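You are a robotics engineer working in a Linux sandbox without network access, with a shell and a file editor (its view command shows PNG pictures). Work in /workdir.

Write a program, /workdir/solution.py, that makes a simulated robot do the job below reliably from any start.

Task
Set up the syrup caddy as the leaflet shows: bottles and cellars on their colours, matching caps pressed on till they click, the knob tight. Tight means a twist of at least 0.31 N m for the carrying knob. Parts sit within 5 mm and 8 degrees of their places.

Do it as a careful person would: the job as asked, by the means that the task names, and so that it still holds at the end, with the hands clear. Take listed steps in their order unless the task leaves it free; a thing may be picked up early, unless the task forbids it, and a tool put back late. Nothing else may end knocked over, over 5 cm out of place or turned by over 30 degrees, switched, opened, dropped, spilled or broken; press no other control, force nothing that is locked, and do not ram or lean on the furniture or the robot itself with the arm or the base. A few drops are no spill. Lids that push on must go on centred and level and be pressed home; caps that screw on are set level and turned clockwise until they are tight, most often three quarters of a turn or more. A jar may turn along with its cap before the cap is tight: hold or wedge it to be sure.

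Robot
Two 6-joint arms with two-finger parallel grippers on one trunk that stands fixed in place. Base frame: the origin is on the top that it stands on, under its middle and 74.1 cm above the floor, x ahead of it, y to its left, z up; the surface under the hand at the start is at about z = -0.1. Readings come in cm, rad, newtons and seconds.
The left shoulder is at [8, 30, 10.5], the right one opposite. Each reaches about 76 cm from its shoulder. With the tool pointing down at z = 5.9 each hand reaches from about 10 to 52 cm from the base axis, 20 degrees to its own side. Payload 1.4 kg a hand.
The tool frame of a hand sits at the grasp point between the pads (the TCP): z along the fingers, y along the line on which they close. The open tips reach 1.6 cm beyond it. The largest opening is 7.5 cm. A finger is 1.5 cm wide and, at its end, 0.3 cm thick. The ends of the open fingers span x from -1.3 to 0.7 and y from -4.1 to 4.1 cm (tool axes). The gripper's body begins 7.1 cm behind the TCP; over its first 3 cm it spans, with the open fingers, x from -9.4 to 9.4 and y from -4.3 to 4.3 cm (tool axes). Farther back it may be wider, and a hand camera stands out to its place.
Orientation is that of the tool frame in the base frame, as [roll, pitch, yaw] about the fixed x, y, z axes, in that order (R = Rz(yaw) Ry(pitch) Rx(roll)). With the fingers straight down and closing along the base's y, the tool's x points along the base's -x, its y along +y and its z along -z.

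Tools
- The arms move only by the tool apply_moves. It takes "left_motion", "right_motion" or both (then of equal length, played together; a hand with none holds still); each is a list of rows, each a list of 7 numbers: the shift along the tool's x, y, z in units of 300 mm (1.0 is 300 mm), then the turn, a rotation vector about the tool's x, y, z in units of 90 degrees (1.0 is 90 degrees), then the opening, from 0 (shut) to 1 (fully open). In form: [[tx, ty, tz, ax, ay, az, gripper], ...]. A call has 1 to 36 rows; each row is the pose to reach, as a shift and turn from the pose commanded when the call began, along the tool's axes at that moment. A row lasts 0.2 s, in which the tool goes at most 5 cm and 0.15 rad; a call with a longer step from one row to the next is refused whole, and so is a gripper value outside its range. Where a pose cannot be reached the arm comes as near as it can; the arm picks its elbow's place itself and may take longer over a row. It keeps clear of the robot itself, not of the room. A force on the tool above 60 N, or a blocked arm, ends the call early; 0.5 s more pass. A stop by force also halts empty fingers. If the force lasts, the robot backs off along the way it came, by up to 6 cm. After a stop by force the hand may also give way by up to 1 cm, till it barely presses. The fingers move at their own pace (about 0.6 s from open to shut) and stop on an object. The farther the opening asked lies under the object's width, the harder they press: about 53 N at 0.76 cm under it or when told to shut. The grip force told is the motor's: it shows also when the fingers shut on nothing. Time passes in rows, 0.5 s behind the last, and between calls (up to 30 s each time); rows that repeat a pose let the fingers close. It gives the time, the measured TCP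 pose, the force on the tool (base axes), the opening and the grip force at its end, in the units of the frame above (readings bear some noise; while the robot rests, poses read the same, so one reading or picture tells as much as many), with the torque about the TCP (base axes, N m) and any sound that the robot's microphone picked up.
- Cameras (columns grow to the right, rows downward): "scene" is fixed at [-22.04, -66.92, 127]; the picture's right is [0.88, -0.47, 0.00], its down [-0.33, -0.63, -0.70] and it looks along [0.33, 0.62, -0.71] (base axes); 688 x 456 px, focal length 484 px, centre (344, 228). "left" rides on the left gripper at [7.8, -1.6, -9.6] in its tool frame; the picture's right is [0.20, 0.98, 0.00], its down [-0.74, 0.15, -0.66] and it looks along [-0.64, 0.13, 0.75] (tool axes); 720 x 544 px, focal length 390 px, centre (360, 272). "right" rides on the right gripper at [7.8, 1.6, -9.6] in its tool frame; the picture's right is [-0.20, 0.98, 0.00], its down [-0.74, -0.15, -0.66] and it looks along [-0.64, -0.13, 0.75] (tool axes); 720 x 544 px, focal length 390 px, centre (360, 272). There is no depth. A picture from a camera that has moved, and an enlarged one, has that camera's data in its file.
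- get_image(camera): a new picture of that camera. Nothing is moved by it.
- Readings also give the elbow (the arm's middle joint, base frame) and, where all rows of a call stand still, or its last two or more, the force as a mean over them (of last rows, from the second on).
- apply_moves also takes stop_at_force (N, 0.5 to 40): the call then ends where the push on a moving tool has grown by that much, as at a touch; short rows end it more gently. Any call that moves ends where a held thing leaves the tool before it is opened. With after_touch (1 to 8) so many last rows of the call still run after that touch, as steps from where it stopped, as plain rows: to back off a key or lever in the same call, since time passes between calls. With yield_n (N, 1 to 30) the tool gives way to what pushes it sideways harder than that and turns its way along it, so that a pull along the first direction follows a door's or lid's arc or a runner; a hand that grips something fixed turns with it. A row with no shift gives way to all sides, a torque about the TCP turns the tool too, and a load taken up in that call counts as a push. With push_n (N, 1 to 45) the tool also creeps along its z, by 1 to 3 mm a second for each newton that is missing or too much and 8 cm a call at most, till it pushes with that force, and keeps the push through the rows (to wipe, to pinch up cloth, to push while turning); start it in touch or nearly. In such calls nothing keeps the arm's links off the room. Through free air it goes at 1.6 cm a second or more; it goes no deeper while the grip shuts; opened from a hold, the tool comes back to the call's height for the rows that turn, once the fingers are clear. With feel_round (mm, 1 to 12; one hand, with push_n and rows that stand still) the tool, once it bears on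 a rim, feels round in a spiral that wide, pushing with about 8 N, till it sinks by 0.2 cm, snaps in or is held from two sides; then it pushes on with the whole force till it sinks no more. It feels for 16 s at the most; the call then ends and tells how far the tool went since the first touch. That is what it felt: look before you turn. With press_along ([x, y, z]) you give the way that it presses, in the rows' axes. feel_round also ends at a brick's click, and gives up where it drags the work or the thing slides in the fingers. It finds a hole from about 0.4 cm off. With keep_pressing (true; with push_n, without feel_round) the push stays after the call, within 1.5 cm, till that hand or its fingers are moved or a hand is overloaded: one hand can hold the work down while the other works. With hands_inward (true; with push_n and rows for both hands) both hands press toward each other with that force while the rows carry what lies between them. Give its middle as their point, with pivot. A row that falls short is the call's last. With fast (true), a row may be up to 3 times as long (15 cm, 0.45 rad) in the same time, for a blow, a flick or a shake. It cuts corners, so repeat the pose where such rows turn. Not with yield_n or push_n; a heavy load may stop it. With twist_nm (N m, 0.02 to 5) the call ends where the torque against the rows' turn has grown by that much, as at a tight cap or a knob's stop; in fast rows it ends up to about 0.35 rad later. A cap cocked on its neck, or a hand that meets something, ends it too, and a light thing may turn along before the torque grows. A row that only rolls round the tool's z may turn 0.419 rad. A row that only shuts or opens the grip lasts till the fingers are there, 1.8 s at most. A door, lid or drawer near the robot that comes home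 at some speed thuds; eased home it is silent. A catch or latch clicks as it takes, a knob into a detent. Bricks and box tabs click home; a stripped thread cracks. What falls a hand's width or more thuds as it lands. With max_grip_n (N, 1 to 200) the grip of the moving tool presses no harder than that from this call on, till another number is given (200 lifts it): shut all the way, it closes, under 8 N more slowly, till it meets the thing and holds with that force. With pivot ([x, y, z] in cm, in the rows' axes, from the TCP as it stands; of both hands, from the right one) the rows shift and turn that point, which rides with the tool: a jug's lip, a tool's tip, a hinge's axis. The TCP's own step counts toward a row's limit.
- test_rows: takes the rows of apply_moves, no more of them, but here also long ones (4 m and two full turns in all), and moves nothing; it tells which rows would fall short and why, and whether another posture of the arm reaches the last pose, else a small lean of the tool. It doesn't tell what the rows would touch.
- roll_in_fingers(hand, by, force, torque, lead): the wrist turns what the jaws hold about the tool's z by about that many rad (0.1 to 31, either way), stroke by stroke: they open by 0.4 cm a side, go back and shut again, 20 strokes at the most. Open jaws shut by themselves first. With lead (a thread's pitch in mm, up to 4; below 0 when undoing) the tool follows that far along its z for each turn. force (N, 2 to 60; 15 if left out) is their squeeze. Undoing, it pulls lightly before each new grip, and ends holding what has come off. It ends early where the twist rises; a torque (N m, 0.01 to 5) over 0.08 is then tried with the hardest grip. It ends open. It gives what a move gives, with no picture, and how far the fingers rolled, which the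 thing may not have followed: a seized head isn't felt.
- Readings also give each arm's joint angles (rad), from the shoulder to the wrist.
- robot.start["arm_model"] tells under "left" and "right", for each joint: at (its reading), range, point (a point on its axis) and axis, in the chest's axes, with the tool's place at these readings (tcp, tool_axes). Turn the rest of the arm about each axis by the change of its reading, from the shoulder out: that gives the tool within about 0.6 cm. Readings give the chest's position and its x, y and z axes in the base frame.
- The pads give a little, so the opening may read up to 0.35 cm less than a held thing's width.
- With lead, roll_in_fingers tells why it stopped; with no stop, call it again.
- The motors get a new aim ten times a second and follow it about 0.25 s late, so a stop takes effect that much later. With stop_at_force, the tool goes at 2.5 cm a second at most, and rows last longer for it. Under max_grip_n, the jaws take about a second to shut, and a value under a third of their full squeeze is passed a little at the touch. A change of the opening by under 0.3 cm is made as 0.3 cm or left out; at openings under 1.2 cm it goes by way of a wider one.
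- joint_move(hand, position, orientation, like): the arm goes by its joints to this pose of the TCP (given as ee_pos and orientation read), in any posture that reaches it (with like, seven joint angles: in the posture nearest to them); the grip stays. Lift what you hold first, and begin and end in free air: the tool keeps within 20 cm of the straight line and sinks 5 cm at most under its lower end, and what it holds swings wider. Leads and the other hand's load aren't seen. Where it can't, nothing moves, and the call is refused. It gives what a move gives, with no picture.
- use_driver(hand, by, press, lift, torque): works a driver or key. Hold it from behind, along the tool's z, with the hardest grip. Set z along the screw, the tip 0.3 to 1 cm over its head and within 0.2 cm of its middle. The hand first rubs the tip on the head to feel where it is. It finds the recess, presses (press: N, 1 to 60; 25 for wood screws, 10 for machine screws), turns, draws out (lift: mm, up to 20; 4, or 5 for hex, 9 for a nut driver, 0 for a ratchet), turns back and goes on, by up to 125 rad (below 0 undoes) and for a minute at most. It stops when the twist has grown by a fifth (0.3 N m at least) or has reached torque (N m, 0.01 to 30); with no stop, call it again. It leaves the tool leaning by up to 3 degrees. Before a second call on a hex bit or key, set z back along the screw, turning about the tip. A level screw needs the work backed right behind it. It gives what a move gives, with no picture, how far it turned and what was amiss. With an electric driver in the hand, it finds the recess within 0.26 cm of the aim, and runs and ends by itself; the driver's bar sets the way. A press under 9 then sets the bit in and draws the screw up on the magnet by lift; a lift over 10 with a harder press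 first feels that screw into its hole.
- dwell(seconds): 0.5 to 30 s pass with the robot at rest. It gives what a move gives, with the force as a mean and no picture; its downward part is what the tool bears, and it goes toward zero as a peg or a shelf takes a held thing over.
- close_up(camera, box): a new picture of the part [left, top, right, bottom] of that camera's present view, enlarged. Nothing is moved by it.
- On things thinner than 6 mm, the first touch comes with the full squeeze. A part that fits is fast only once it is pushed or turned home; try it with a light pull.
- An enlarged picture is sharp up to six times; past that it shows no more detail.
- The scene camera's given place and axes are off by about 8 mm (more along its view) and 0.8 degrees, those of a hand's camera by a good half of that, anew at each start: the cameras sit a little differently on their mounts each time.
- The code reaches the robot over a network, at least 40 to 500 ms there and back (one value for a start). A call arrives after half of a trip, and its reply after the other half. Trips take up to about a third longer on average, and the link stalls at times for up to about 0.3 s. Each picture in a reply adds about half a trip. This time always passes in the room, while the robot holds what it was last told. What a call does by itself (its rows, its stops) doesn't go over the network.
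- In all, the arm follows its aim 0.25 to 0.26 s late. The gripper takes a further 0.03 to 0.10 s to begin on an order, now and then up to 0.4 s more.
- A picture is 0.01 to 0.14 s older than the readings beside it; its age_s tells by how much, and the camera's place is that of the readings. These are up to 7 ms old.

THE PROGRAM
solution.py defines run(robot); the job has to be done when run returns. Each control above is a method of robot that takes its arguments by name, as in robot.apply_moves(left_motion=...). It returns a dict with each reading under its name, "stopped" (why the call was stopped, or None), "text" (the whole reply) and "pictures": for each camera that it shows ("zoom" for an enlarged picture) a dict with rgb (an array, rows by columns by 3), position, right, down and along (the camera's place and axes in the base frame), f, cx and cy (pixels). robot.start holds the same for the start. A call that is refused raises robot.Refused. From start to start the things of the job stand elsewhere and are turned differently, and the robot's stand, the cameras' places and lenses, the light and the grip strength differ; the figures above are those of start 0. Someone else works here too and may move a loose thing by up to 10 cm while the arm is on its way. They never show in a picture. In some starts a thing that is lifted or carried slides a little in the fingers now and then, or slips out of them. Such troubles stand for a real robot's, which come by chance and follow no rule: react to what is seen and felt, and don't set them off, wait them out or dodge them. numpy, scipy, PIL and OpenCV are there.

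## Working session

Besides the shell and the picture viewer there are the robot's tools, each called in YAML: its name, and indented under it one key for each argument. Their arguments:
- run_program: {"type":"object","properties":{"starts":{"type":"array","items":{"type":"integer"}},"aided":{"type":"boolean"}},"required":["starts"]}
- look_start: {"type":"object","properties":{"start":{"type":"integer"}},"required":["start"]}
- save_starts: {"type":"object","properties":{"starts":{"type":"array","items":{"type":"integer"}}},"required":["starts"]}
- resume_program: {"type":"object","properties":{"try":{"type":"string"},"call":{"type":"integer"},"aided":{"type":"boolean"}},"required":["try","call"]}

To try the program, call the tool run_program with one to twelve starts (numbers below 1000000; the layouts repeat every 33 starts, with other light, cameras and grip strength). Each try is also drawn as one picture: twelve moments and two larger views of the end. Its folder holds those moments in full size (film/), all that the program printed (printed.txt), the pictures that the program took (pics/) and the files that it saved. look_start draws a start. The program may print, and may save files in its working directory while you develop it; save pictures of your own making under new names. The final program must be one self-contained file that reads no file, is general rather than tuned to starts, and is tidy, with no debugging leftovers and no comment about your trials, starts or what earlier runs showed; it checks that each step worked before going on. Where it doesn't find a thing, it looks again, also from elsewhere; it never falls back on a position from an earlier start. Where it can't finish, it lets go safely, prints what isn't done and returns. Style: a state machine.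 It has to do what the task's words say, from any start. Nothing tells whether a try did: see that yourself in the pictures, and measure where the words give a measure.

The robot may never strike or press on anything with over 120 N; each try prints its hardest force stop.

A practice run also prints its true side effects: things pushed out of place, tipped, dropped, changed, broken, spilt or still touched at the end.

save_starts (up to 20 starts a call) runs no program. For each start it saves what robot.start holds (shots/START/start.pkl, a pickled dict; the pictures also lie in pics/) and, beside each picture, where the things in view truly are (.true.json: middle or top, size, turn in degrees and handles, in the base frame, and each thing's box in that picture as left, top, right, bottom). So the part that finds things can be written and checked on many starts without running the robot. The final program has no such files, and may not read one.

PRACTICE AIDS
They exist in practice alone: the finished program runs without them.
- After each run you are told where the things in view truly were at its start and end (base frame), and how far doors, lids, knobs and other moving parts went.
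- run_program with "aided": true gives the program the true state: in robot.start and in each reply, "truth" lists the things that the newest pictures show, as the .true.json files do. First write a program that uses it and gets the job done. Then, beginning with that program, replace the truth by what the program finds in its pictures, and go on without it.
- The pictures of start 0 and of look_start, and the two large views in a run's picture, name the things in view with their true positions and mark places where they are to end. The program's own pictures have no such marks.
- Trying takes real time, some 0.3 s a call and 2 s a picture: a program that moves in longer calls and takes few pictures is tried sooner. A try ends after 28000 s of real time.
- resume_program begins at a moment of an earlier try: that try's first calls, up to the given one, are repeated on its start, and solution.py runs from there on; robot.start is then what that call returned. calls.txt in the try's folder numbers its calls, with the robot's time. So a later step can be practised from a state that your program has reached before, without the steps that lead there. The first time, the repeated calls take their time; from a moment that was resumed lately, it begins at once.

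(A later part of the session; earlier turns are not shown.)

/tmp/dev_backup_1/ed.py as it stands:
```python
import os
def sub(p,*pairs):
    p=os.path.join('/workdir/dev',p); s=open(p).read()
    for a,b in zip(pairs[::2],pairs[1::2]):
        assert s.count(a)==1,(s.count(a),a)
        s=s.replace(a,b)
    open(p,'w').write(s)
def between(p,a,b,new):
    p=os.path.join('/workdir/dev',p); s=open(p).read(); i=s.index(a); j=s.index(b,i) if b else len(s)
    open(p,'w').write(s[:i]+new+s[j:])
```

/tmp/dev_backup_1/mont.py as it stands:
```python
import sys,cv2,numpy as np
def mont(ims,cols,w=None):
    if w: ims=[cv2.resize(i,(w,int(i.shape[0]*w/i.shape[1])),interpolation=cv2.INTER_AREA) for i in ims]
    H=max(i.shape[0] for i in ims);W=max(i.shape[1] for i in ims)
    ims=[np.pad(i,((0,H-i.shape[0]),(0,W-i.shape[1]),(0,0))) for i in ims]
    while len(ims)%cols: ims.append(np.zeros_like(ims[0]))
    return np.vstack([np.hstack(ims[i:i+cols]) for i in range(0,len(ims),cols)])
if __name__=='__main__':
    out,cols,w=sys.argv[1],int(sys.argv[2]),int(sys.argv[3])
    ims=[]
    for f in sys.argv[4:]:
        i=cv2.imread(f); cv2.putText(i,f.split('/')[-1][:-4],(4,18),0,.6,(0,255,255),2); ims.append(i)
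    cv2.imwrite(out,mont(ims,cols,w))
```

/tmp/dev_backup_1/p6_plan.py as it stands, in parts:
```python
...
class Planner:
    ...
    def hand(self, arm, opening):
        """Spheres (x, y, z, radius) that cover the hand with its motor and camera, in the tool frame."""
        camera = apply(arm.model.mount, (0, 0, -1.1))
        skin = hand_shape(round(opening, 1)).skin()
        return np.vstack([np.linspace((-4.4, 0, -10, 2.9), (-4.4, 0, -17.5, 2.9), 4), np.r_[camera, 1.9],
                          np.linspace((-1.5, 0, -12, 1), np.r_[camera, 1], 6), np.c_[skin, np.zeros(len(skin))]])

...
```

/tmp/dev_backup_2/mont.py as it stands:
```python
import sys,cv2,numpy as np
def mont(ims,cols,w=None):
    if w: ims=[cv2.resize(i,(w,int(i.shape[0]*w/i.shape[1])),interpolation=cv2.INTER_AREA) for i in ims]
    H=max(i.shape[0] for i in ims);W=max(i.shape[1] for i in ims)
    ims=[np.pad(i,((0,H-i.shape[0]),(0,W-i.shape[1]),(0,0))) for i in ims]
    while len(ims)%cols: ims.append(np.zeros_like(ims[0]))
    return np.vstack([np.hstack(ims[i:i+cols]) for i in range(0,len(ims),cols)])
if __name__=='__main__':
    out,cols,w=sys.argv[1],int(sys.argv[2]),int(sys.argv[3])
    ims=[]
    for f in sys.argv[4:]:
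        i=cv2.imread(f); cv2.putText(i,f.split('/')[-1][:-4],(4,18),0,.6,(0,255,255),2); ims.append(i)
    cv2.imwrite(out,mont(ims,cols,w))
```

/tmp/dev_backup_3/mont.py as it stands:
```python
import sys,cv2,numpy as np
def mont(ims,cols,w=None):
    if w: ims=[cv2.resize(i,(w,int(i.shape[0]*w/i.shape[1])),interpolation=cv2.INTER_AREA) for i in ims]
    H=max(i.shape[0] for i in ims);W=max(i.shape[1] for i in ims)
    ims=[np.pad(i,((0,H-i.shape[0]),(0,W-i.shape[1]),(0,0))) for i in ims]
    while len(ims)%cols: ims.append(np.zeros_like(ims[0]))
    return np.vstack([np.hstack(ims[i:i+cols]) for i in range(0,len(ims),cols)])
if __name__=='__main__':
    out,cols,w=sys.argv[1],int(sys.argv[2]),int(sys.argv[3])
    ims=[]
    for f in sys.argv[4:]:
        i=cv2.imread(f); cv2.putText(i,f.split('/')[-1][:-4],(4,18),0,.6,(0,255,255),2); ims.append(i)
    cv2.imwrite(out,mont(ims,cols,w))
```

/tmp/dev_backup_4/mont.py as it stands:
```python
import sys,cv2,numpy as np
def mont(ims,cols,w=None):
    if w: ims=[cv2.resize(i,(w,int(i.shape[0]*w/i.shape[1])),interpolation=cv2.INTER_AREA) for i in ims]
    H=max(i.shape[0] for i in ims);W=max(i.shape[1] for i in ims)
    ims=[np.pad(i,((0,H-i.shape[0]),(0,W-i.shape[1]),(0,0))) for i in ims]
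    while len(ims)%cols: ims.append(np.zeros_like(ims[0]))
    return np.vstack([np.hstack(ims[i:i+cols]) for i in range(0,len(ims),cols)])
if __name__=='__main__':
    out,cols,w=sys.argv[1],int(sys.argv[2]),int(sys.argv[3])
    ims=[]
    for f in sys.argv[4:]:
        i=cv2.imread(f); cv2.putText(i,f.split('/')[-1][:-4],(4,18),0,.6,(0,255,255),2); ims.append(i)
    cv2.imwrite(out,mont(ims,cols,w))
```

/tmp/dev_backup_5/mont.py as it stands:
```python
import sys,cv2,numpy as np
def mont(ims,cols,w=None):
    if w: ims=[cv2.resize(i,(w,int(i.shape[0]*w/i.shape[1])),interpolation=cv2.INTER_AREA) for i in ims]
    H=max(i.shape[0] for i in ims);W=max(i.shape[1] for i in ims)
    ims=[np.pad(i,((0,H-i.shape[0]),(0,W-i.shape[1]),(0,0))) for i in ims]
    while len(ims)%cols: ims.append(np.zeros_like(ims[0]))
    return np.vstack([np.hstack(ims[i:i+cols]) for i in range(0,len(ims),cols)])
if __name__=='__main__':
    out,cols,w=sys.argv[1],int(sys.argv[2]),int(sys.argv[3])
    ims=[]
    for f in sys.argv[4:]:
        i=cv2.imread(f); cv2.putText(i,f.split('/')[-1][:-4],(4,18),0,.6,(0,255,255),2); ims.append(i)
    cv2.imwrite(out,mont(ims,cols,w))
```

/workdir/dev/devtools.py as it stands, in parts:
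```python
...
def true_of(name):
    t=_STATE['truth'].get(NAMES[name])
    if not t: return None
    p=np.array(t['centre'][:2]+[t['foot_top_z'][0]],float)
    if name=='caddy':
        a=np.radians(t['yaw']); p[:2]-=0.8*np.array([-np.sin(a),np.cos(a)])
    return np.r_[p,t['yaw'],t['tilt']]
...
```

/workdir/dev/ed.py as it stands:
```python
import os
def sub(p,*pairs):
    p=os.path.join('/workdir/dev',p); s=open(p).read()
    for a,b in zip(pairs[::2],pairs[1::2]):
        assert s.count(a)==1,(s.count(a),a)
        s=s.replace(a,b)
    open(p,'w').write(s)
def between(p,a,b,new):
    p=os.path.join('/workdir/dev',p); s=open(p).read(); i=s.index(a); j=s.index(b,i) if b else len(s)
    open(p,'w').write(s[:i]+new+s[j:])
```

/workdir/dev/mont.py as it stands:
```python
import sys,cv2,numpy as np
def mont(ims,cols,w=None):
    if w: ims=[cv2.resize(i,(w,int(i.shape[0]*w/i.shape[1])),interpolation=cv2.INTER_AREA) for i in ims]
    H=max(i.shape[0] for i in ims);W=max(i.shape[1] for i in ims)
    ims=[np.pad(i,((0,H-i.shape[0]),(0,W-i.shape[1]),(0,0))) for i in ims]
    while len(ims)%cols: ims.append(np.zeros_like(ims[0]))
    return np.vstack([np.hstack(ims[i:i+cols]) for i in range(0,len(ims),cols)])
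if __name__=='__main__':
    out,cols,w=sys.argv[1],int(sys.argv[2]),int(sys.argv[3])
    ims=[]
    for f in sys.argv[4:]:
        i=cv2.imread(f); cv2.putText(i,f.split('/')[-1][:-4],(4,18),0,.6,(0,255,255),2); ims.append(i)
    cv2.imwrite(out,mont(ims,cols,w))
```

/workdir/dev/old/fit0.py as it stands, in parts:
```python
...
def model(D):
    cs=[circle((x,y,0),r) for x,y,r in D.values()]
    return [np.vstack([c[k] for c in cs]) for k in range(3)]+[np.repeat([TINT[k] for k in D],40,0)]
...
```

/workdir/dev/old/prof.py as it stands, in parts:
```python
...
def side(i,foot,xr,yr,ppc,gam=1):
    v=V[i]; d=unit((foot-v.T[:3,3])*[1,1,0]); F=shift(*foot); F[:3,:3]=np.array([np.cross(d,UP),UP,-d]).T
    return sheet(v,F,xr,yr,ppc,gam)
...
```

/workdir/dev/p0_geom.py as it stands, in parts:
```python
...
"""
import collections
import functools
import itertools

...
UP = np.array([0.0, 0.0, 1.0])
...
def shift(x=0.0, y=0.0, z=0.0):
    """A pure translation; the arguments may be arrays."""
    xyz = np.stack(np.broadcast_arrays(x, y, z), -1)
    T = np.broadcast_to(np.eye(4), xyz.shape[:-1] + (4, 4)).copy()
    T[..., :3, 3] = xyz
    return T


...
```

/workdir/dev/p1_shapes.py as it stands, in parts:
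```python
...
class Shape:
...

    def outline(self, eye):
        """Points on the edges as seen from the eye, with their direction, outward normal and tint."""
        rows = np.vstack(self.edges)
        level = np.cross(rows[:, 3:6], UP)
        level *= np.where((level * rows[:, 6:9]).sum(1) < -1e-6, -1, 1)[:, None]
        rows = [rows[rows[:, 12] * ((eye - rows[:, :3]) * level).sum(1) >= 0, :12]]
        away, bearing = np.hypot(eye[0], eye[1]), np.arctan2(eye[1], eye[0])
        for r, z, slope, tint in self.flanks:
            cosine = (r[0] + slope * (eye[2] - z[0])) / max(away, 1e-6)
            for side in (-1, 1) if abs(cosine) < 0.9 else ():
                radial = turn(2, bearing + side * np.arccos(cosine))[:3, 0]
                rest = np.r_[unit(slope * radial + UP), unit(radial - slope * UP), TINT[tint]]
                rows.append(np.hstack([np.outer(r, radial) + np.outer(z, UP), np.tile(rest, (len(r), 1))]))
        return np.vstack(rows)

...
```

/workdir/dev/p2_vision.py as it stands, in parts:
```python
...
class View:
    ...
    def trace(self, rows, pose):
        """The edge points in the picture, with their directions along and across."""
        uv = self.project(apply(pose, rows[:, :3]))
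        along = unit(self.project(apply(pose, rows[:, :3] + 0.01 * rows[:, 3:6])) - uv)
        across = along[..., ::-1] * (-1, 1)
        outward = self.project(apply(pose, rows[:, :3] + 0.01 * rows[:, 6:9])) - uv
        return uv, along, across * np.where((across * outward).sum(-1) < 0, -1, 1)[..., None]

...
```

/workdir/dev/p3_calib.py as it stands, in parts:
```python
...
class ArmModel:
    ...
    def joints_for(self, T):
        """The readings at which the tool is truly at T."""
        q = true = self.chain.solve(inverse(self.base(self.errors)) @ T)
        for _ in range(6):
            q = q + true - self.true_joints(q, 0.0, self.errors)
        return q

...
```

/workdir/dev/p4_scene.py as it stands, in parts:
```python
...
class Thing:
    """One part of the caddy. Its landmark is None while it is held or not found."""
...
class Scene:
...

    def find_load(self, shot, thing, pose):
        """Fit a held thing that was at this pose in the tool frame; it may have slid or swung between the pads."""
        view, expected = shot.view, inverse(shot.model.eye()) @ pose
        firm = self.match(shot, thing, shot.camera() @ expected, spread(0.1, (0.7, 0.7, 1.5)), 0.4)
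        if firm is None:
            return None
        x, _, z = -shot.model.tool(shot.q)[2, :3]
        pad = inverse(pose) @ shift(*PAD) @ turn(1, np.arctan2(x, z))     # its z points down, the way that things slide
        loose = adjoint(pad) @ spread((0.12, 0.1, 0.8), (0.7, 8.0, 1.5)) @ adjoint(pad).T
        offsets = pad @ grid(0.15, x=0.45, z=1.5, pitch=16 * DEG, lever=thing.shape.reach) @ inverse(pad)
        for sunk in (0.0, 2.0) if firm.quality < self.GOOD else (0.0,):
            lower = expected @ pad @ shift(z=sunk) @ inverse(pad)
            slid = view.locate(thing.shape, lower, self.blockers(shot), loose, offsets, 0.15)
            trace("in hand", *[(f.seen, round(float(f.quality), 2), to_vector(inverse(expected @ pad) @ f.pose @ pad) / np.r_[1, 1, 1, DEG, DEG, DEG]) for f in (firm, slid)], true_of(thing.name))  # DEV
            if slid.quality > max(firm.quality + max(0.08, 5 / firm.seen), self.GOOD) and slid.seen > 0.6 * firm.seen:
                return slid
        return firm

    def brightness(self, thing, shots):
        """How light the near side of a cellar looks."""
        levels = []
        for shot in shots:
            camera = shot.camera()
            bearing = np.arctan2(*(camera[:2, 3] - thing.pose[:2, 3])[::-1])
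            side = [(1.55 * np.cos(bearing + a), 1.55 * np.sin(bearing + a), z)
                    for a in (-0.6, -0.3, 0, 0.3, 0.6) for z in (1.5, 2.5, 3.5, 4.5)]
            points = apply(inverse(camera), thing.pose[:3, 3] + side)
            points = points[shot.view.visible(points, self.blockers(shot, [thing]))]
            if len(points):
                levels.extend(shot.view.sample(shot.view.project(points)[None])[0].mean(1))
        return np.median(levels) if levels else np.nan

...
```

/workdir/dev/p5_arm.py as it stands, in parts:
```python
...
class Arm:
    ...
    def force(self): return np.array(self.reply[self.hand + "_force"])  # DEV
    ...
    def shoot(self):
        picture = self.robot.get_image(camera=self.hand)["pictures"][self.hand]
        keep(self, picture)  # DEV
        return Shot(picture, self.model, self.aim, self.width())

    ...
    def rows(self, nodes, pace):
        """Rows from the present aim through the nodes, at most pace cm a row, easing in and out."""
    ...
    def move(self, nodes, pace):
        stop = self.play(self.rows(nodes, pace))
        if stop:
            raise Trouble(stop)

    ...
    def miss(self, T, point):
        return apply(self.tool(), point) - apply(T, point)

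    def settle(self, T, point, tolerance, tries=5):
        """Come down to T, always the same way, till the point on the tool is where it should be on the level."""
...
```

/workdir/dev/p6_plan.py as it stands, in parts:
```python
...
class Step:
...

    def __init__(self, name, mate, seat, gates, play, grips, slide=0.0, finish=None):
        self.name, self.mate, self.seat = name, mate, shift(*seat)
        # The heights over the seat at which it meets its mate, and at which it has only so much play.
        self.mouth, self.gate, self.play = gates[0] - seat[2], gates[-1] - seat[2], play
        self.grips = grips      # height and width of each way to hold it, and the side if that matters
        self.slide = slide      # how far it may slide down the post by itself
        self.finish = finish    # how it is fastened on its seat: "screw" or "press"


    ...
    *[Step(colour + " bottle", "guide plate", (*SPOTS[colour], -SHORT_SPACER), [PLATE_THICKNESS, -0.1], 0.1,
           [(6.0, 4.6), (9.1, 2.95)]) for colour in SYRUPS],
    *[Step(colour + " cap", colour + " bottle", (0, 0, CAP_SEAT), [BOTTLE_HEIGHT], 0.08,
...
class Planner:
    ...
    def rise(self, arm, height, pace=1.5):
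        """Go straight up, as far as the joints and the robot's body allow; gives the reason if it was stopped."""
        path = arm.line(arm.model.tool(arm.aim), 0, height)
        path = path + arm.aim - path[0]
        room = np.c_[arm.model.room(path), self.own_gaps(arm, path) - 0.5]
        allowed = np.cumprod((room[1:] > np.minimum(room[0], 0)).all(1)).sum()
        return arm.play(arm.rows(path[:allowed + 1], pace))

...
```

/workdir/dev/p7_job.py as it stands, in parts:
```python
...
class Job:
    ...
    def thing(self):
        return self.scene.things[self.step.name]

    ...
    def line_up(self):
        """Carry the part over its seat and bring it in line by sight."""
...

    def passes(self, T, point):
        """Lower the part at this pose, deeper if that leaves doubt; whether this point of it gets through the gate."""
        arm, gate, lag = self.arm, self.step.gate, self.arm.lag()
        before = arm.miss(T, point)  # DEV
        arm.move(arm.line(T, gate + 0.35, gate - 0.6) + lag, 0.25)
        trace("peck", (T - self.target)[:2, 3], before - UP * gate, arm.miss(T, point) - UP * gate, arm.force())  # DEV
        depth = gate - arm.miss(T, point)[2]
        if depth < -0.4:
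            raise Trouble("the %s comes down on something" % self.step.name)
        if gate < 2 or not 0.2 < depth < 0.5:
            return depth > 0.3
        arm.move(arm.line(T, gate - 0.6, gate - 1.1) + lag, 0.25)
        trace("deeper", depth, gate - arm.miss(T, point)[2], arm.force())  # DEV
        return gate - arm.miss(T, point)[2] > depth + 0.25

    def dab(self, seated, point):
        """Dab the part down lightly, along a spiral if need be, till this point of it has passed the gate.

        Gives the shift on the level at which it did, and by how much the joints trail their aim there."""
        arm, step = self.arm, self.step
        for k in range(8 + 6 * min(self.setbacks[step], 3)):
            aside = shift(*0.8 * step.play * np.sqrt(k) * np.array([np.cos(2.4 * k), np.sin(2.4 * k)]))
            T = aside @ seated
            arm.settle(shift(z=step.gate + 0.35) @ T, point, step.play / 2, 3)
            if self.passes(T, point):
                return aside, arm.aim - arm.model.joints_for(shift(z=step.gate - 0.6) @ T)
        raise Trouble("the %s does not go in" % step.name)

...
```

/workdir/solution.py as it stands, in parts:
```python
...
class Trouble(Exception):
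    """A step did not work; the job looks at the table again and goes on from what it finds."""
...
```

```bash
cd /workdir/dev; python - <<'E'
from ed import *
sub('p0_geom.py','import collections\n','import collections\nimport copy\n')
sub('p1_shapes.py','''    def outline(self, eye):
        """Points on the edges as seen''','''    def untinted(self):
        """The same shape, with edges that may be lighter on either side."""
        twin = copy.copy(self)
        twin.edges = [np.c_[rows[:, :9], np.zeros((len(rows), 3)), rows[:, 12]] for rows in self.edges]
        return twin

    def outline(self, eye):
        """Points on the edges as seen''')
sub('p4_scene.py','''    def find_load(self, shot, thing, pose):
''','''    def fit_load(self, shot, thing, pose):
''','''    def brightness(self, thing, shots):
''','''    def find_load(self, shot, thing, pose):
        """Find a held thing. A spacer's polished top turns dark where it mirrors the hand."""
        fit = self.fit_load(shot, thing, pose)
        if fit and fit.quality < self.GOOD and thing.name.endswith("spacer"):
            return self.fit_load(shot, Thing(thing.name, thing.shape.untinted()), pose)
        return fit

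    def brightness(self, thing, shots):
''')
sub('p6_plan.py','slide=0.0, finish=None):','slide=0.0, sway=0.0, finish=None):',
'''        self.finish = finish    #''','''        self.sway = sway        # how far it is swayed to and fro if it catches
        self.finish = finish    #''','''[(6.0, 4.6), (9.1, 2.95)])''','''[(6.0, 4.6), (9.1, 2.95)], sway=0.6)''')
sub('p7_job.py','''    def passes(self, T, point):
''','''    def sway(self, T, lag):
        """Lower the part again at this pose, swaying it so that it does not stay caught on one side of its hole."""
        gate, k = self.step.gate, np.arange(14)
        reach = self.step.sway * (k % k[-1] > 0)
        path = shift(reach * np.cos(2.7 * k), reach * np.sin(2.7 * k), np.linspace(gate + 0.35, gate - 0.6, len(k)))
        self.arm.move(self.arm.model.joints_for(path @ T) + lag, 0.6)

    def passes(self, T, point):
''','''        depth = gate - arm.miss(T, point)[2]
        if depth < -0.4:
''','''        depth = gate - arm.miss(T, point)[2]
        if self.step.sway and -0.9 < depth < 0.2:
            self.sway(T, lag)
            depth = gate - arm.miss(T, point)[2]
            trace("swayed", arm.miss(T, point) - UP * gate, arm.force())  # DEV
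        elif depth < -0.4:
''','''            T = aside @ seated
            arm.settle(shift(z=step.gate + 0.35) @ T, point, step.play / 2, 3)
''','''            T, level = aside @ seated, step.mouth if k and step.sway else step.gate
            arm.settle(shift(z=level + 0.35) @ T, point, step.play / 2, 3)
''')
E
cat > x_sway.py <<'E'

def experiment(job,label):
    arm,step=job.arm,job.step; gate=step.gate
    for n,(ox,oy) in enumerate([(0,0),(.35,0),(0,.35),(-.35,0),(0,-.35),(.4,.4),(-.4,-.4)]):
        if n: job.line_up()
        point=arm.load_pose[:3,3]
        try: aside,lag=job.dab(shift(ox,oy)@job.target,point)
        except Trouble as t: trace("X trouble",t)
        arm.shoot(); trace("X",ox,oy,true_of(step.name),true_of("caddy"))
        k=np.arange(14); r=.6*(k%13>0)
        arm.move(arm.model.joints_for(shift(r*np.cos(2.7*k),r*np.sin(2.7*k),np.linspace(gate-.6,gate+1.2,14))@job.target),0.6)
        job.planner.rise(arm,1.5)
E
python build.py dev resume 68:32 595 x_sway.py; awk '/===== pick sign/{f=1} f' ../runs/068_start31/trace.txt | grep "grasp\|corner\|peck\|stood\|down" | cut -c1-150
```

```text
try 068_start32 call 595
2641 lines
[660|1314|145] grasp right rank 0 score -0.35 tilt 8 take -0.06 set -0.26 slide 0.0 False
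[673|1342|149] corner 1 1.70 1.66
[677|1351|149] peck [-0.03 -0.36] [ 0.12 -0.01  0.57] [-0.   -0.01 -0.44] [ 0.9 -0.1 -0.2]
[678|1355|149] stood [-0.02  0.11 -0.58] [-0.7 -0.8  0.2]
[679|1356|149] down 0.00 [-0.02  0.03  0.34] [-0.8 -0.7 -0.2]
```

resume_program:
  try: "068_start32"
  call: 595
  aided: true

```text
start 32: the program ran to its end; ended at 1703 s after 153 calls; force stops 0; side effects: sc cherry is still touched; picture: runs/070_start32/film.png
truly, at the start (base frame, cm): syrup caddy base middle [21.2, -20.4, 7.1], turned -150.0 degrees; maple syrup bottle middle [46.7, -8.2, 5.0], turned 164.0 degrees; cherry syrup bottle middle [48.1, 5.2, 5.0], turned -103.0 degrees; blueberry syrup bottle middle [46.5, -1.6, 5.0], turned -103.0 degrees; apple syrup bottle middle [41.1, 3.2, 5.0], turned -103.0 degrees; small salt cellar middle [28.8, 6.3, 3.9], turned -102.0 degrees; small pepper cellar middle [29.3, 1.0, 3.9], turned 5.0 degrees; guide plate middle [33.8, -50.1, 2.7], turned -99.0 degrees; short spacer middle [19.0, -53.4, 1.5], turned 88.0 degrees; long spacer middle [18.0, -40.9, 3.3], turned 166.0 degrees; hotcake sign middle [16.0, -51.8, 4.0], turned -99.0 degrees; yellow pour cap middle [35.2, 6.8, 1.9], turned -98.0 degrees; red pour cap middle [33.6, -4.4, 1.9], turned 0.0 degrees; blue pour cap middle [34.8, 0.9, 1.9], turned -102.0 degrees; green pour cap middle [39.8, -4.3, 1.9], turned -103.0 degrees; carrying knob middle [21.6, -47.6, 2.2], turned 127.0 degrees
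truly, at the end (base frame, cm): syrup caddy base middle [21.2, -20.5, 7.1], turned -150.0 degrees; maple syrup bottle middle [46.7, -8.2, 5.0], turned 164.0 degrees; cherry syrup bottle middle [13.2, -20.8, 11.0], turned -113.0 degrees; blueberry syrup bottle middle [27.3, -19.5, 5.8], turned -163.0 degrees; apple syrup bottle middle [17.1, -25.6, 5.8], turned -83.0 degrees; small salt cellar middle [18.8, -16.4, 4.7], turned 175.0 degrees; small pepper cellar middle [22.8, -23.2, 4.7], turned 169.0 degrees; guide plate middle [20.8, -19.8, 5.2], turned 30.0 degrees; long spacer middle [20.7, -19.8, 9.9], turned -97.0 degrees; hotcake sign middle [16.0, -51.8, 4.0], turned -99.0 degrees; yellow pour cap middle [35.2, 6.8, 1.9], turned -98.0 degrees; red pour cap middle [33.6, -4.4, 1.9], turned 0.0 degrees; blue pour cap middle [34.8, 0.9, 1.9], turned -102.0 degrees; green pour cap middle [39.8, -4.3, 1.9], turned -103.0 degrees; carrying knob middle [20.8, -19.8, 14.9], turned -174.0 degrees; red napkin middle [37.5, 27.2, 1.3], its own corners [[34.4, 30.7, -0.1], [28.9, 23.0, 1.2], [32.9, 13.5, 0.0], [50.3, 32.6, -0.1]], 37% lying open
```

```bash
cd /workdir/runs; cp /tmp/solution_final_067.py ../solution.py; grep "\] X\|Error\|Trouble\|peck\|swayed\|deeper" 070_start32/trace.txt | cut -c1-150 | head -50
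```

```text
[597|1328|1] peck [0. 0.] [ 0.   -0.04  0.22] [-0.08  0.08  0.06] [-0.2 -0.9  5.3]
[598|1335|1] swayed [ 0.    0.2  -0.53] [ 0.   0.5 -0.3]
[599|1335|1] X 0 0 [  13.9  -20.     2.9 -117.     1. ] [  20.8   -19.81   -0.2  -150.      0.  ]
[609|1355|3] peck [0.35 0.  ] [-0.07 -0.    0.35] [-0.08  0.   -0.61] [0.7 0.3 0.3]
[610|1355|3] X 0.35 0 [  14.3  -20.2    2.8 -117.     1. ] [  20.8   -19.81   -0.2  -150.      0.  ]
[621|1377|4] peck [0.   0.35] [ 0.03 -0.02  0.43] [ 0.06 -0.06 -0.69] [ 0.5 -0.6  0.8]
[622|1377|5] X 0 0.35 [  13.9  -19.9    2.7 -117.     1. ] [  20.8   -19.81   -0.2  -150.      0.  ]
[632|1397|6] peck [-0.35  0.  ] [0.17 0.25 0.32] [0.16 0.29 0.09] [-0.6 -1.1  7.5]
[633|1404|6] swayed [0.35 0.39 0.02] [ 0.  -0.5  4.8]
[637|1412|6] peck [-0.41  0.05] [-0.37 -0.5   0.57] [0.17 0.49 0.44] [-0.6 -2.3 11.4]
[638|1418|6] swayed [0.53 0.72 0.34] [ 0.3 -0.7  8. ]
[642|1426|6] peck [-0.34 -0.11] [-0.21 -0.52  0.51] [0.3  0.7  0.36] [-1.4 -0.4  7.9]
[643|1433|6] swayed [0.67 0.66 0.28] [ 2.3 -0.6  4.9]
[647|1440|6] peck [-0.27  0.11] [-0.25 -0.23  0.58] [0.23 0.39 0.32] [-1.6 -1.   8.5]
[648|1447|6] swayed [0.69 0.7  0.25] [ 1.  -0.1  4.2]
[652|1454|6] peck [-0.51 -0.03] [-0.16 -0.1   0.71] [0.22 0.51 0.34] [-0.1 -1.2 11.5]
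[653|1461|6] swayed [0.48 0.68 0.3 ] [0.1 0.5 5.2]
[657|1469|6] peck [-0.2 -0.1] [-0.23 -0.6   0.53] [0.38 0.72 0.29] [0.6 0.2 5. ]
[658|1475|6] swayed [0.68 1.02 0.28] [1.2 0.5 4.5]
[662|1483|6] peck [-0.4   0.19] [-0.14 -0.3   0.71] [0.18 0.35 0.34] [-1.4 -0.8  9.8]
[663|1489|6] swayed [0.61 0.52 0.27] [ 2.  -1.6  4.3]
[667|1497|7] peck [-0.45 -0.19] [-0.1  -0.28  0.69] [0.23 0.44 0.33] [-0.7 -1.4  8.4]
[668|1503|7] swayed [0.39 0.77 0.28] [ 1.4 -0.8  5.8]
[668|1503|7] X trouble the red bottle does not go in
[669|1503|7] X -0.35 0 [  13.4  -20.3    3.4 -114.     9. ] [  20.8   -19.81   -0.2  -150.      0.  ]
[679|1525|8] peck [ 0.   -0.35] [-0.02  0.02  0.4 ] [ 0.1   0.11 -0.43] [ 0.3  0.4 -0.7]
[680|1526|8] deeper 0.43 1.12 [-0.6 -0.7 -1.2]
[681|1526|8] X 0 -0.35 [  14.1  -20.3    2.2 -114.     1. ] [  20.8   -19.81   -0.2  -150.      0.  ]
[692|1548|10] peck [0.4 0.4] [0.14 0.3  0.61] [0.62 0.88 0.52] [-2.4 -1.3  8.9]
[693|1555|10] swayed [0.83 1.37 0.54] [ 0.6 -0.3  7.1]
[697|1563|10] peck [0.34 0.45] [-0.45 -0.68  0.26] [-0.32 -0.68 -0.92] [ 0.1  0.1 -0.2]
[698|1563|10] X 0.40 0.40 [  14.1  -20.2    2.4 -115.     2. ] [  20.8   -19.81   -0.2  -150.      0.  ]
[709|1586|11] peck [-0.4 -0.4] [0.14 0.11 0.61] [0.79 0.82 0.33] [ 1.2 -2.3 11.6]
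[710|1592|11] swayed [0.9  1.   0.24] [ 1.1 -1.  10.3]
[714|1600|11] peck [-0.46 -0.35] [-0.13 -0.51  0.57] [0.37 0.37 0.3 ] [0.  0.3 9.7]
[715|1607|11] swayed [0.67 0.77 0.26] [1.6 0.3 9. ]
[719|1614|11] peck [-0.39 -0.51] [-0.17 -0.48  0.64] [0.28 0.49 0.28] [ 0.7 -0.5 10. ]
[720|1621|11] swayed [0.5  0.84 0.26] [ 0.3 -0.5  9.3]
[724|1629|11] peck [-0.32 -0.29] [-0.18 -0.54  0.54] [0.25 0.44 0.29] [ 0.8 -0.5  7.9]
[725|1635|11] swayed [0.51 0.95 0.25] [-0.1 -0.4  6.1]
[729|1644|12] peck [-0.56 -0.43] [ 0.02 -0.5   0.68] [0.29 0.35 0.33] [ 0.  -1.1  9.7]
[730|1650|12] swayed [0.49 0.86 0.26] [ 0.4 -1.4  9. ]
[734|1658|12] peck [-0.25 -0.5 ] [-0.23 -0.47  0.63] [0.27 0.55 0.27] [ 0.  -0.8  8.4]
[735|1665|12] swayed [0.44 0.98 0.23] [ 1.5 -3.   9.8]
[739|1673|12] peck [-0.45 -0.21] [-0.05 -0.46  0.61] [0.34 0.37 0.27] [ 0.3 -0.4  8.3]
[740|1679|12] swayed [0.37 0.81 0.3 ] [0.5 0.1 6.1]
[744|1687|12] peck [-0.5  -0.59] [ 0.06 -0.51  0.72] [0.1  0.33 0.32] [ 0.1  0.  10.8]
[745|1694|12] swayed [0.4  0.9  0.24] [ 2.8 -0.7  4.9]
[745|1694|12] X trouble the red bottle does not go in
[746|1694|12] X -0.40 -0.40 [  13.4  -20.6    3.4 -113.    10. ] [  20.8   -19.81   -0.2  -150.      0.  ]
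```

```bash
cd /workdir/dev; python - <<'E'
from ed import *
sub('p7_job.py','''        if self.step.sway and -0.9 < depth < 0.2:
            self.sway(T, lag)
            depth = gate - arm.miss(T, point)[2]
            trace("swayed", arm.miss(T, point) - UP * gate, arm.force())  # DEV
        elif depth < -0.4:
''','''        if self.step.sway and abs(depth) < 0.2:
            self.sway(T, lag)
            depth = gate - arm.miss(T, point)[2]
            trace("swayed", arm.miss(T, point) - UP * gate, arm.force())  # DEV
            if depth < 0.2 and np.hypot(*arm.miss(T, point)[:2]) > 0.45:
                raise Trouble("the %s is cocked in its hole" % self.step.name)
        if depth < -0.4:
''','''            T, level = aside @ seated, step.mouth if k and step.sway else step.gate
            arm.settle(shift(z=level + 0.35) @ T, point, step.play / 2, 3)
''','''            T = aside @ seated
            arm.settle(shift(z=step.gate + 0.35) @ T, point, step.play / 2, 3)
''')
E
python build.py final; awk 'length>120' ../solution.py; cp ../solution.py /tmp/solution_final_071.py; diff /tmp/solution_final_067.py ../solution.py
```

```text
2486 lines
8a9
> import copy
327a329,334
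>     def untinted(self):
>         """The same shape, with edges that may be lighter on either side."""
>         twin = copy.copy(self)
>         twin.edges = [np.c_[rows[:, :9], np.zeros((len(rows), 3)), rows[:, 12]] for rows in self.edges]
>         return twin
> 
1251c1258
<     def find_load(self, shot, thing, pose):
---
>     def fit_load(self, shot, thing, pose):
1267a1275,1281
>     def find_load(self, shot, thing, pose):
>         """Find a held thing. A spacer's polished top turns dark where it mirrors the hand."""
>         fit = self.fit_load(shot, thing, pose)
>         if fit and fit.quality < self.GOOD and thing.name.endswith("spacer"):
>             return self.fit_load(shot, Thing(thing.name, thing.shape.untinted()), pose)
>         return fit
> 
1449c1463
<     def __init__(self, name, mate, seat, gates, play, grips, slide=0.0, finish=None):
---
>     def __init__(self, name, mate, seat, gates, play, grips, slide=0.0, sway=0.0, finish=None):
1454a1469
>         self.sway = sway        # how far it is swayed to and fro if it catches
1468c1483
<            [(6.0, 4.6), (9.1, 2.95)]) for colour in SYRUPS],
---
>            [(6.0, 4.6), (9.1, 2.95)], sway=0.6) for colour in SYRUPS],
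2185a2201,2207
>     def sway(self, T, lag):
>         """Lower the part again at this pose, swaying it so that it does not stay caught on one side of its hole."""
>         gate, k = self.step.gate, np.arange(14)
>         reach = self.step.sway * (k % k[-1] > 0)
>         path = shift(reach * np.cos(2.7 * k), reach * np.sin(2.7 * k), np.linspace(gate + 0.35, gate - 0.6, len(k)))
>         self.arm.move(self.arm.model.joints_for(path @ T) + lag, 0.6)
> 
2190a2213,2217
>         if self.step.sway and abs(depth) < 0.2:
>             self.sway(T, lag)
>             depth = gate - arm.miss(T, point)[2]
>             if depth < 0.2 and np.hypot(*arm.miss(T, point)[:2]) > 0.45:
>                 raise Trouble("the %s is cocked in its hole" % self.step.name)
```

run_program:
  starts: [329,322,311,312,328]
  aided: false

```text
start 329: the program ran to its end; ended at 1366 s after 656 calls; force stops 0; side effects: none; picture: runs/071_start329/film.png
truly, at the start (base frame, cm): syrup caddy base middle [26.9, -22.0, 7.1], turned -129.0 degrees; maple syrup bottle middle [46.8, -8.5, 5.0], turned 165.0 degrees; cherry syrup bottle middle [47.9, 4.9, 5.0], turned -101.0 degrees; blueberry syrup bottle middle [46.5, -2.0, 5.0], turned -101.0 degrees; apple syrup bottle middle [41.0, 2.7, 5.0], turned -101.0 degrees; small salt cellar middle [28.6, 5.6, 3.9], turned -101.0 degrees; small pepper cellar middle [29.2, 0.6, 3.9], turned 5.0 degrees; guide plate middle [33.8, -50.1, 2.7], turned -99.0 degrees; short spacer middle [19.0, -53.4, 1.5], turned 88.0 degrees; long spacer middle [18.0, -40.9, 3.3], turned 166.0 degrees; hotcake sign middle [16.0, -51.8, 4.0], turned -99.0 degrees; yellow pour cap middle [34.9, 6.2, 1.9], turned -96.0 degrees; red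 pour cap middle [33.6, -5.1, 1.9], turned 1.0 degrees; blue pour cap middle [34.7, 0.3, 1.9], turned -101.0 degrees; green pour cap middle [39.8, -4.7, 1.9], turned -101.0 degrees; carrying knob middle [21.6, -47.6, 2.2], turned 127.0 degrees
truly, at the end (base frame, cm): syrup caddy base middle [26.0, -21.8, 7.1], turned -133.0 degrees; maple syrup bottle middle [27.2, -14.8, 5.8], turned 155.0 degrees; cherry syrup bottle middle [18.9, -23.4, 5.8], turned -168.0 degrees; blueberry syrup bottle middle [31.6, -19.1, 5.8], turned -147.0 degrees; apple syrup bottle middle [23.6, -27.6, 5.8], turned -70.0 degrees; small salt cellar middle [22.5, -18.6, 4.7], turned -159.0 degrees; small pepper cellar middle [28.3, -23.9, 4.7], turned -174.0 degrees; guide plate middle [25.4, -21.2, 5.2], turned 47.0 degrees; long spacer middle [25.4, -21.2, 9.9], turned -87.0 degrees; hotcake sign middle [31.1, -26.5, 4.8], turned 47.0 degrees; yellow pour cap middle [27.2, -14.8, 11.1], turned -126.0 degrees; red pour cap middle [18.9, -23.4, 11.1], turned 99.0 degrees; blue pour cap middle [31.6, -19.1, 11.1], turned -130.0 degrees; green pour cap middle [23.6, -27.6, 11.1], turned 148.0 degrees; carrying knob middle [25.4, -21.2, 14.9], turned 171.0 degrees; brown drying tray middle [27.1, -49.0, 0.6], turned -99.0 degrees
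The knob is tight: 0.55 N m.
pick: things are not where they were
The caddy is set up.

start 322: the program ran to its end; ended at 1423 s after 731 calls; force stops 0; side effects: none; picture: runs/071_start322/film.png
truly, at the start (base frame, cm): syrup caddy base middle [39.9, 3.1, 6.3], turned -82.0 degrees; maple syrup bottle middle [45.4, 19.4, 4.3], turned -91.0 degrees; cherry syrup bottle middle [45.6, 33.3, 4.3], turned -91.0 degrees; blueberry syrup bottle middle [45.5, 26.4, 4.3], turned -91.0 degrees; apple syrup bottle middle [39.3, 29.9, 4.3], turned -91.0 degrees; small salt cellar middle [25.9, 36.2, 3.2], turned 174.0 degrees; small pepper cellar middle [26.5, 22.6, 3.2], turned -91.0 degrees; guide plate middle [42.4, -21.4, 2.0], turned -91.0 degrees; short spacer middle [26.1, -12.1, 0.8], turned -93.0 degrees; long spacer middle [29.4, -23.9, 2.5], turned -96.0 degrees; hotcake sign middle [25.0, -25.6, 3.2], turned -91.0 degrees; yellow pour cap middle [33.6, 33.5, 1.1], turned -91.0 degrees; red pour cap middle [33.4, 19.5, 1.1], turned -91.0 degrees; blue pour cap middle [33.5, 26.5, 1.1], turned -91.0 degrees; green pour cap middle [39.4, 17.2, 1.1], turned 91.0 degrees; carrying knob middle [29.3, -30.2, 1.4], turned -26.0 degrees
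truly, at the end (base frame, cm): syrup caddy base middle [40.0, 2.9, 6.3], turned -83.0 degrees; maple syrup bottle middle [35.4, 8.3, 5.1], turned -112.0 degrees; cherry syrup bottle middle [36.9, -3.4, 5.1], turned -8.0 degrees; blueberry syrup bottle middle [41.3, 9.0, 5.1], turned 6.0 degrees; apple syrup bottle middle [43.0, -2.6, 5.1], turned -121.0 degrees; small salt cellar middle [35.0, 2.2, 4.0], turned -95.0 degrees; small pepper cellar middle [42.9, 3.4, 4.0], turned -54.0 degrees; guide plate middle [39.1, 2.8, 4.5], turned -83.0 degrees; long spacer middle [39.1, 2.8, 9.1], turned -60.0 degrees; hotcake sign middle [46.8, 3.9, 4.0], turned -83.0 degrees; yellow pour cap middle [35.4, 8.3, 10.3], turned -144.0 degrees; red pour cap middle [36.9, -3.4, 10.3], turned 149.0 degrees; blue pour cap middle [41.3, 9.0, 10.3], turned -1.0 degrees; green pour cap middle [43.0, -2.6, 10.3], turned 128.0 degrees; carrying knob middle [39.2, 2.8, 14.1], turned 54.0 degrees; teal t-shirt middle [27.4, -47.6, 1.3], its own corners (two of the hem, then the upper outer ends) [[25.2, -42.5, -0.6], [28.0, -48.0, -0.8], [21.2, -50.7, -0.8], [39.0, -43.4, -0.8]], the middle of its top edge [30.9, -52.2, -0.7], 22% lying open
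pick: stopped in row 7 (right hand): the held thing left the tool; the commanded pose is now the measured one
pick: stopped in row 7 (left hand): the held thing left the tool; the commanded pose is now the measured one
The knob is tight: 0.53 N m.
The caddy is set up.

start 311: the program ran to its end; ended at 1245 s after 670 calls; force stops 0; side effects: none; picture: runs/071_start311/film.png
truly, at the start (base frame, cm): syrup caddy base middle [41.4, -1.1, 6.3], turned 97.0 degrees; maple syrup bottle middle [47.8, 16.2, 4.3], turned -94.0 degrees; cherry syrup bottle middle [48.8, 30.2, 4.3], turned -94.0 degrees; blueberry syrup bottle middle [48.3, 23.2, 4.3], turned -94.0 degrees; apple syrup bottle middle [42.2, 27.1, 4.3], turned -94.0 degrees; small salt cellar middle [30.8, 27.4, 3.2], turned -161.0 degrees; small pepper cellar middle [30.9, 22.2, 3.2], turned 80.0 degrees; guide plate middle [42.8, -25.5, 2.0], turned -94.0 degrees; short spacer middle [28.9, -18.1, 0.8], turned 35.0 degrees; long spacer middle [31.5, -24.8, 2.5], turned -94.0 degrees; hotcake sign middle [25.2, -28.8, 3.2], turned -94.0 degrees; yellow pour cap middle [36.8, 31.0, 1.1], turned -94.0 degrees; red pour cap middle [31.6, 15.4, 1.1], turned -92.0 degrees; blue pour cap middle [36.3, 24.0, 1.1], turned -94.0 degrees; green pour cap middle [42.0, 19.6, 1.1], turned -94.0 degrees; carrying knob middle [29.5, -34.3, 1.4], turned 140.0 degrees
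truly, at the end (base frame, cm): syrup caddy base middle [41.4, -1.2, 6.3], turned 97.0 degrees; maple syrup bottle middle [46.2, -6.6, 5.1], turned -43.0 degrees; cherry syrup bottle middle [44.6, 5.2, 5.1], turned -177.0 degrees; blueberry syrup bottle middle [39.9, -7.4, 5.1], turned -73.0 degrees; apple syrup bottle middle [38.4, 4.4, 5.1], turned -148.0 degrees; small salt cellar middle [46.0, -0.6, 4.0], turned 108.0 degrees; small pepper cellar middle [38.2, -1.4, 4.0], turned -18.0 degrees; guide plate middle [42.2, -1.1, 4.4], turned -84.0 degrees; long spacer middle [42.2, -1.1, 9.1], turned -86.0 degrees; hotcake sign middle [34.6, -1.9, 4.0], turned -83.0 degrees; yellow pour cap middle [46.2, -6.6, 10.3], turned -81.0 degrees; red pour cap middle [44.6, 5.2, 10.3], turned -48.0 degrees; blue pour cap middle [39.9, -7.4, 10.3], turned -72.0 degrees; green pour cap middle [38.4, 4.4, 10.3], turned -139.0 degrees; carrying knob middle [42.3, -1.1, 14.1], turned -161.0 degrees; teal t-shirt middle [26.3, -49.6, 1.2], its own corners (two of the hem, then the upper outer ends) [[24.3, -44.4, -0.6], [26.8, -50.1, -0.8], [19.9, -52.5, -0.8], [38.0, -46.0, -0.8]], the middle of its top edge [29.5, -54.4, -0.8], 22% lying open
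The knob is tight: 0.59 N m.
The caddy is set up.

start 312: the program ran to its end; ended at 1223 s after 654 calls; force stops 0; side effects: none; picture: runs/071_start312/film.png
truly, at the start (base frame, cm): syrup caddy base middle [37.0, 5.9, 6.9], turned -79.0 degrees; maple syrup bottle middle [45.0, 23.1, 4.9], turned -86.0 degrees; cherry syrup bottle middle [44.0, 37.0, 4.9], turned -86.0 degrees; blueberry syrup bottle middle [44.5, 30.1, 4.9], turned -86.0 degrees; apple syrup bottle middle [38.0, 33.1, 4.9], turned -86.0 degrees; small salt cellar middle [26.1, 19.2, 3.8], turned 84.0 degrees; small pepper cellar middle [39.6, 20.2, 3.8], turned -18.0 degrees; guide plate middle [45.2, -19.6, 2.6], turned -86.0 degrees; short spacer middle [31.9, -15.0, 1.4], turned -85.0 degrees; long spacer middle [34.0, -20.3, 3.1], turned -86.0 degrees; hotcake sign middle [28.3, -25.2, 3.8], turned -86.0 degrees; yellow pour cap middle [32.1, 36.2, 1.7], turned -86.0 degrees; red pour cap middle [25.6, 27.3, 1.7], turned 45.0 degrees; blue pour cap middle [31.7, 30.9, 1.7], turned -166.0 degrees; green pour cap middle [38.8, 25.7, 1.7], turned -86.0 degrees; carrying knob middle [34.4, -26.8, 2.0], turned -86.0 degrees
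truly, at the end (base frame, cm): syrup caddy base middle [36.1, 5.6, 6.9], turned -95.0 degrees; maple syrup bottle middle [32.8, 11.9, 5.7], turned -129.0 degrees; cherry syrup bottle middle [31.8, 0.1, 5.7], turned 178.0 degrees; blueberry syrup bottle middle [38.8, 11.3, 5.7], turned 83.0 degrees; apple syrup bottle middle [37.7, -0.6, 5.7], turned -136.0 degrees; small salt cellar middle [31.4, 6.0, 4.6], turned -33.0 degrees; small pepper cellar middle [39.3, 5.3, 4.6], turned 127.0 degrees; guide plate middle [35.3, 5.6, 5.1], turned -95.0 degrees; long spacer middle [35.3, 5.6, 9.7], turned -89.0 degrees; hotcake sign middle [43.0, 5.0, 4.6], turned -95.0 degrees; yellow pour cap middle [32.8, 11.9, 10.9], turned -99.0 degrees; red pour cap middle [31.8, 0.1, 10.9], turned -95.0 degrees; blue pour cap middle [38.8, 11.3, 10.9], turned 174.0 degrees; green pour cap middle [37.7, -0.6, 10.9], turned -121.0 degrees; carrying knob middle [35.3, 5.7, 14.7], turned -47.0 degrees; teal t-shirt middle [32.6, -45.1, 1.9], its own corners (two of the hem, then the upper outer ends) [[29.9, -40.2, 0.0], [33.2, -45.4, -0.2], [26.6, -48.8, -0.2], [43.7, -39.9, -0.2]], the middle of its top edge [36.4, -49.4, -0.1], 22% lying open
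The knob is tight: 0.52 N m.
The caddy is set up.

start 328: the program ran to its end; ended at 1495 s after 720 calls; force stops 0; side effects: none; picture: runs/071_start328/film.png
truly, at the start (base frame, cm): syrup caddy base middle [36.8, -16.6, 6.8], turned -91.0 degrees; maple syrup bottle middle [45.3, 0.2, 4.7], turned -92.0 degrees; cherry syrup bottle middle [45.7, 14.2, 4.7], turned -92.0 degrees; blueberry syrup bottle middle [45.5, 7.2, 4.7], turned -92.0 degrees; apple syrup bottle middle [39.3, 10.9, 4.7], turned -92.0 degrees; small salt cellar middle [26.6, 11.8, 3.6], turned -92.0 degrees; small pepper cellar middle [26.4, 0.5, 3.6], turned -26.0 degrees; guide plate middle [41.2, -40.7, 2.4], turned -89.0 degrees; short spacer middle [25.9, -32.5, 1.2], turned -9.0 degrees; long spacer middle [27.5, -39.0, 3.0], turned 98.0 degrees; hotcake sign middle [23.9, -45.5, 3.7], turned -89.0 degrees; yellow pour cap middle [31.6, 13.0, 1.6], turned -83.0 degrees; red pour cap middle [33.3, 0.6, 1.6], turned -92.0 degrees; blue pour cap middle [33.5, 7.6, 1.6], turned -92.0 degrees; green pour cap middle [39.4, 3.4, 1.6], turned -92.0 degrees; carrying knob middle [30.0, -47.4, 1.9], turned -89.0 degrees
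truly, at the end (base frame, cm): syrup caddy base middle [36.7, -16.5, 6.8], turned -91.0 degrees; maple syrup bottle middle [32.9, -10.6, 5.5], turned -105.0 degrees; cherry syrup bottle middle [32.7, -22.4, 5.5], turned -123.0 degrees; blueberry syrup bottle middle [39.2, -10.7, 5.5], turned -101.0 degrees; apple syrup bottle middle [38.8, -22.6, 5.5], turned -41.0 degrees; small salt cellar middle [32.0, -16.3, 4.4], turned -146.0 degrees; small pepper cellar middle [39.8, -16.5, 4.4], turned -116.0 degrees; guide plate middle [35.9, -16.5, 4.9], turned -91.0 degrees; long spacer middle [35.8, -16.4, 9.6], turned 89.0 degrees; yellow pour cap middle [32.9, -10.6, 10.8], turned -70.0 degrees; red pour cap middle [32.7, -22.4, 10.8], turned -93.0 degrees; blue pour cap middle [39.2, -10.7, 10.8], turned -97.0 degrees; green pour cap middle [38.8, -22.6, 10.8], turned -162.0 degrees; red napkin middle [31.9, 34.7, 1.0], its own corners [[28.3, 37.7, -0.4], [24.1, 29.1, 0.9], [29.6, 20.4, -0.3], [43.7, 42.1, -0.4]], 37% lying open; brown drying tray middle [34.4, -40.8, 0.3], turned -89.0 degrees; teal t-shirt middle [26.3, -66.4, 1.7], its own corners (two of the hem, then the upper outer ends) [[24.1, -61.3, -0.2], [26.8, -66.8, -0.3], [20.0, -69.5, -0.4], [37.9, -62.4, -0.3]], the middle of its top edge [29.6, -71.0, -0.3], 22% lying open
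The knob is tight: 0.52 N m.
pick: things are not where they were
insert: the sign does not go in
The caddy is set up.
```

```bash
cd /workdir/dev; python measure.py <<'E'
329 26.0 -21.8 -133 27.2 -14.8 18.9 -23.4 31.6 -19.1 23.6 -27.6 22.5 -18.6 28.3 -23.9 31.1 -26.5
322 40.0 2.9 -83 35.4 8.3 36.9 -3.4 41.3 9.0 43.0 -2.6 35.0 2.2 42.9 3.4 46.8 3.9
311 41.4 -1.2 97 46.2 -6.6 44.6 5.2 39.9 -7.4 38.4 4.4 46.0 -0.6 38.2 -1.4 34.6 -1.9
312 36.1 5.6 -95 32.8 11.9 31.8 0.1 38.8 11.3 37.7 -0.6 31.4 6.0 39.3 5.3 43.0 5.0
328 36.7 -16.5 -91 32.9 -10.6 32.7 -22.4 39.2 -10.7 38.8 -22.6 32.0 -16.3 39.8 -16.5
E
python mont.py /tmp/o/m71.png 2 560 $(ls ../runs/071_start328/pics/*.png | tail -2)
```

```text
329 yellow 0.06 red 0.20 blue 0.21 green 0.16 salt 0.07 pepper 0.09 sign 0.05
322 yellow 0.08 red 0.14 blue 0.29 green 0.18 salt 0.26 pepper 0.30 sign 0.17
311 yellow 0.21 red 0.07 blue 0.06 green 0.08 salt 0.16 pepper 0.19 sign 0.15
312 yellow 0.06 red 0.17 blue 0.14 green 0.17 salt 0.08 pepper 0.02 sign 0.03
328 yellow 0.17 red 0.03 blue 0.19 green 0.11 salt 0.15 pepper 0.11
```

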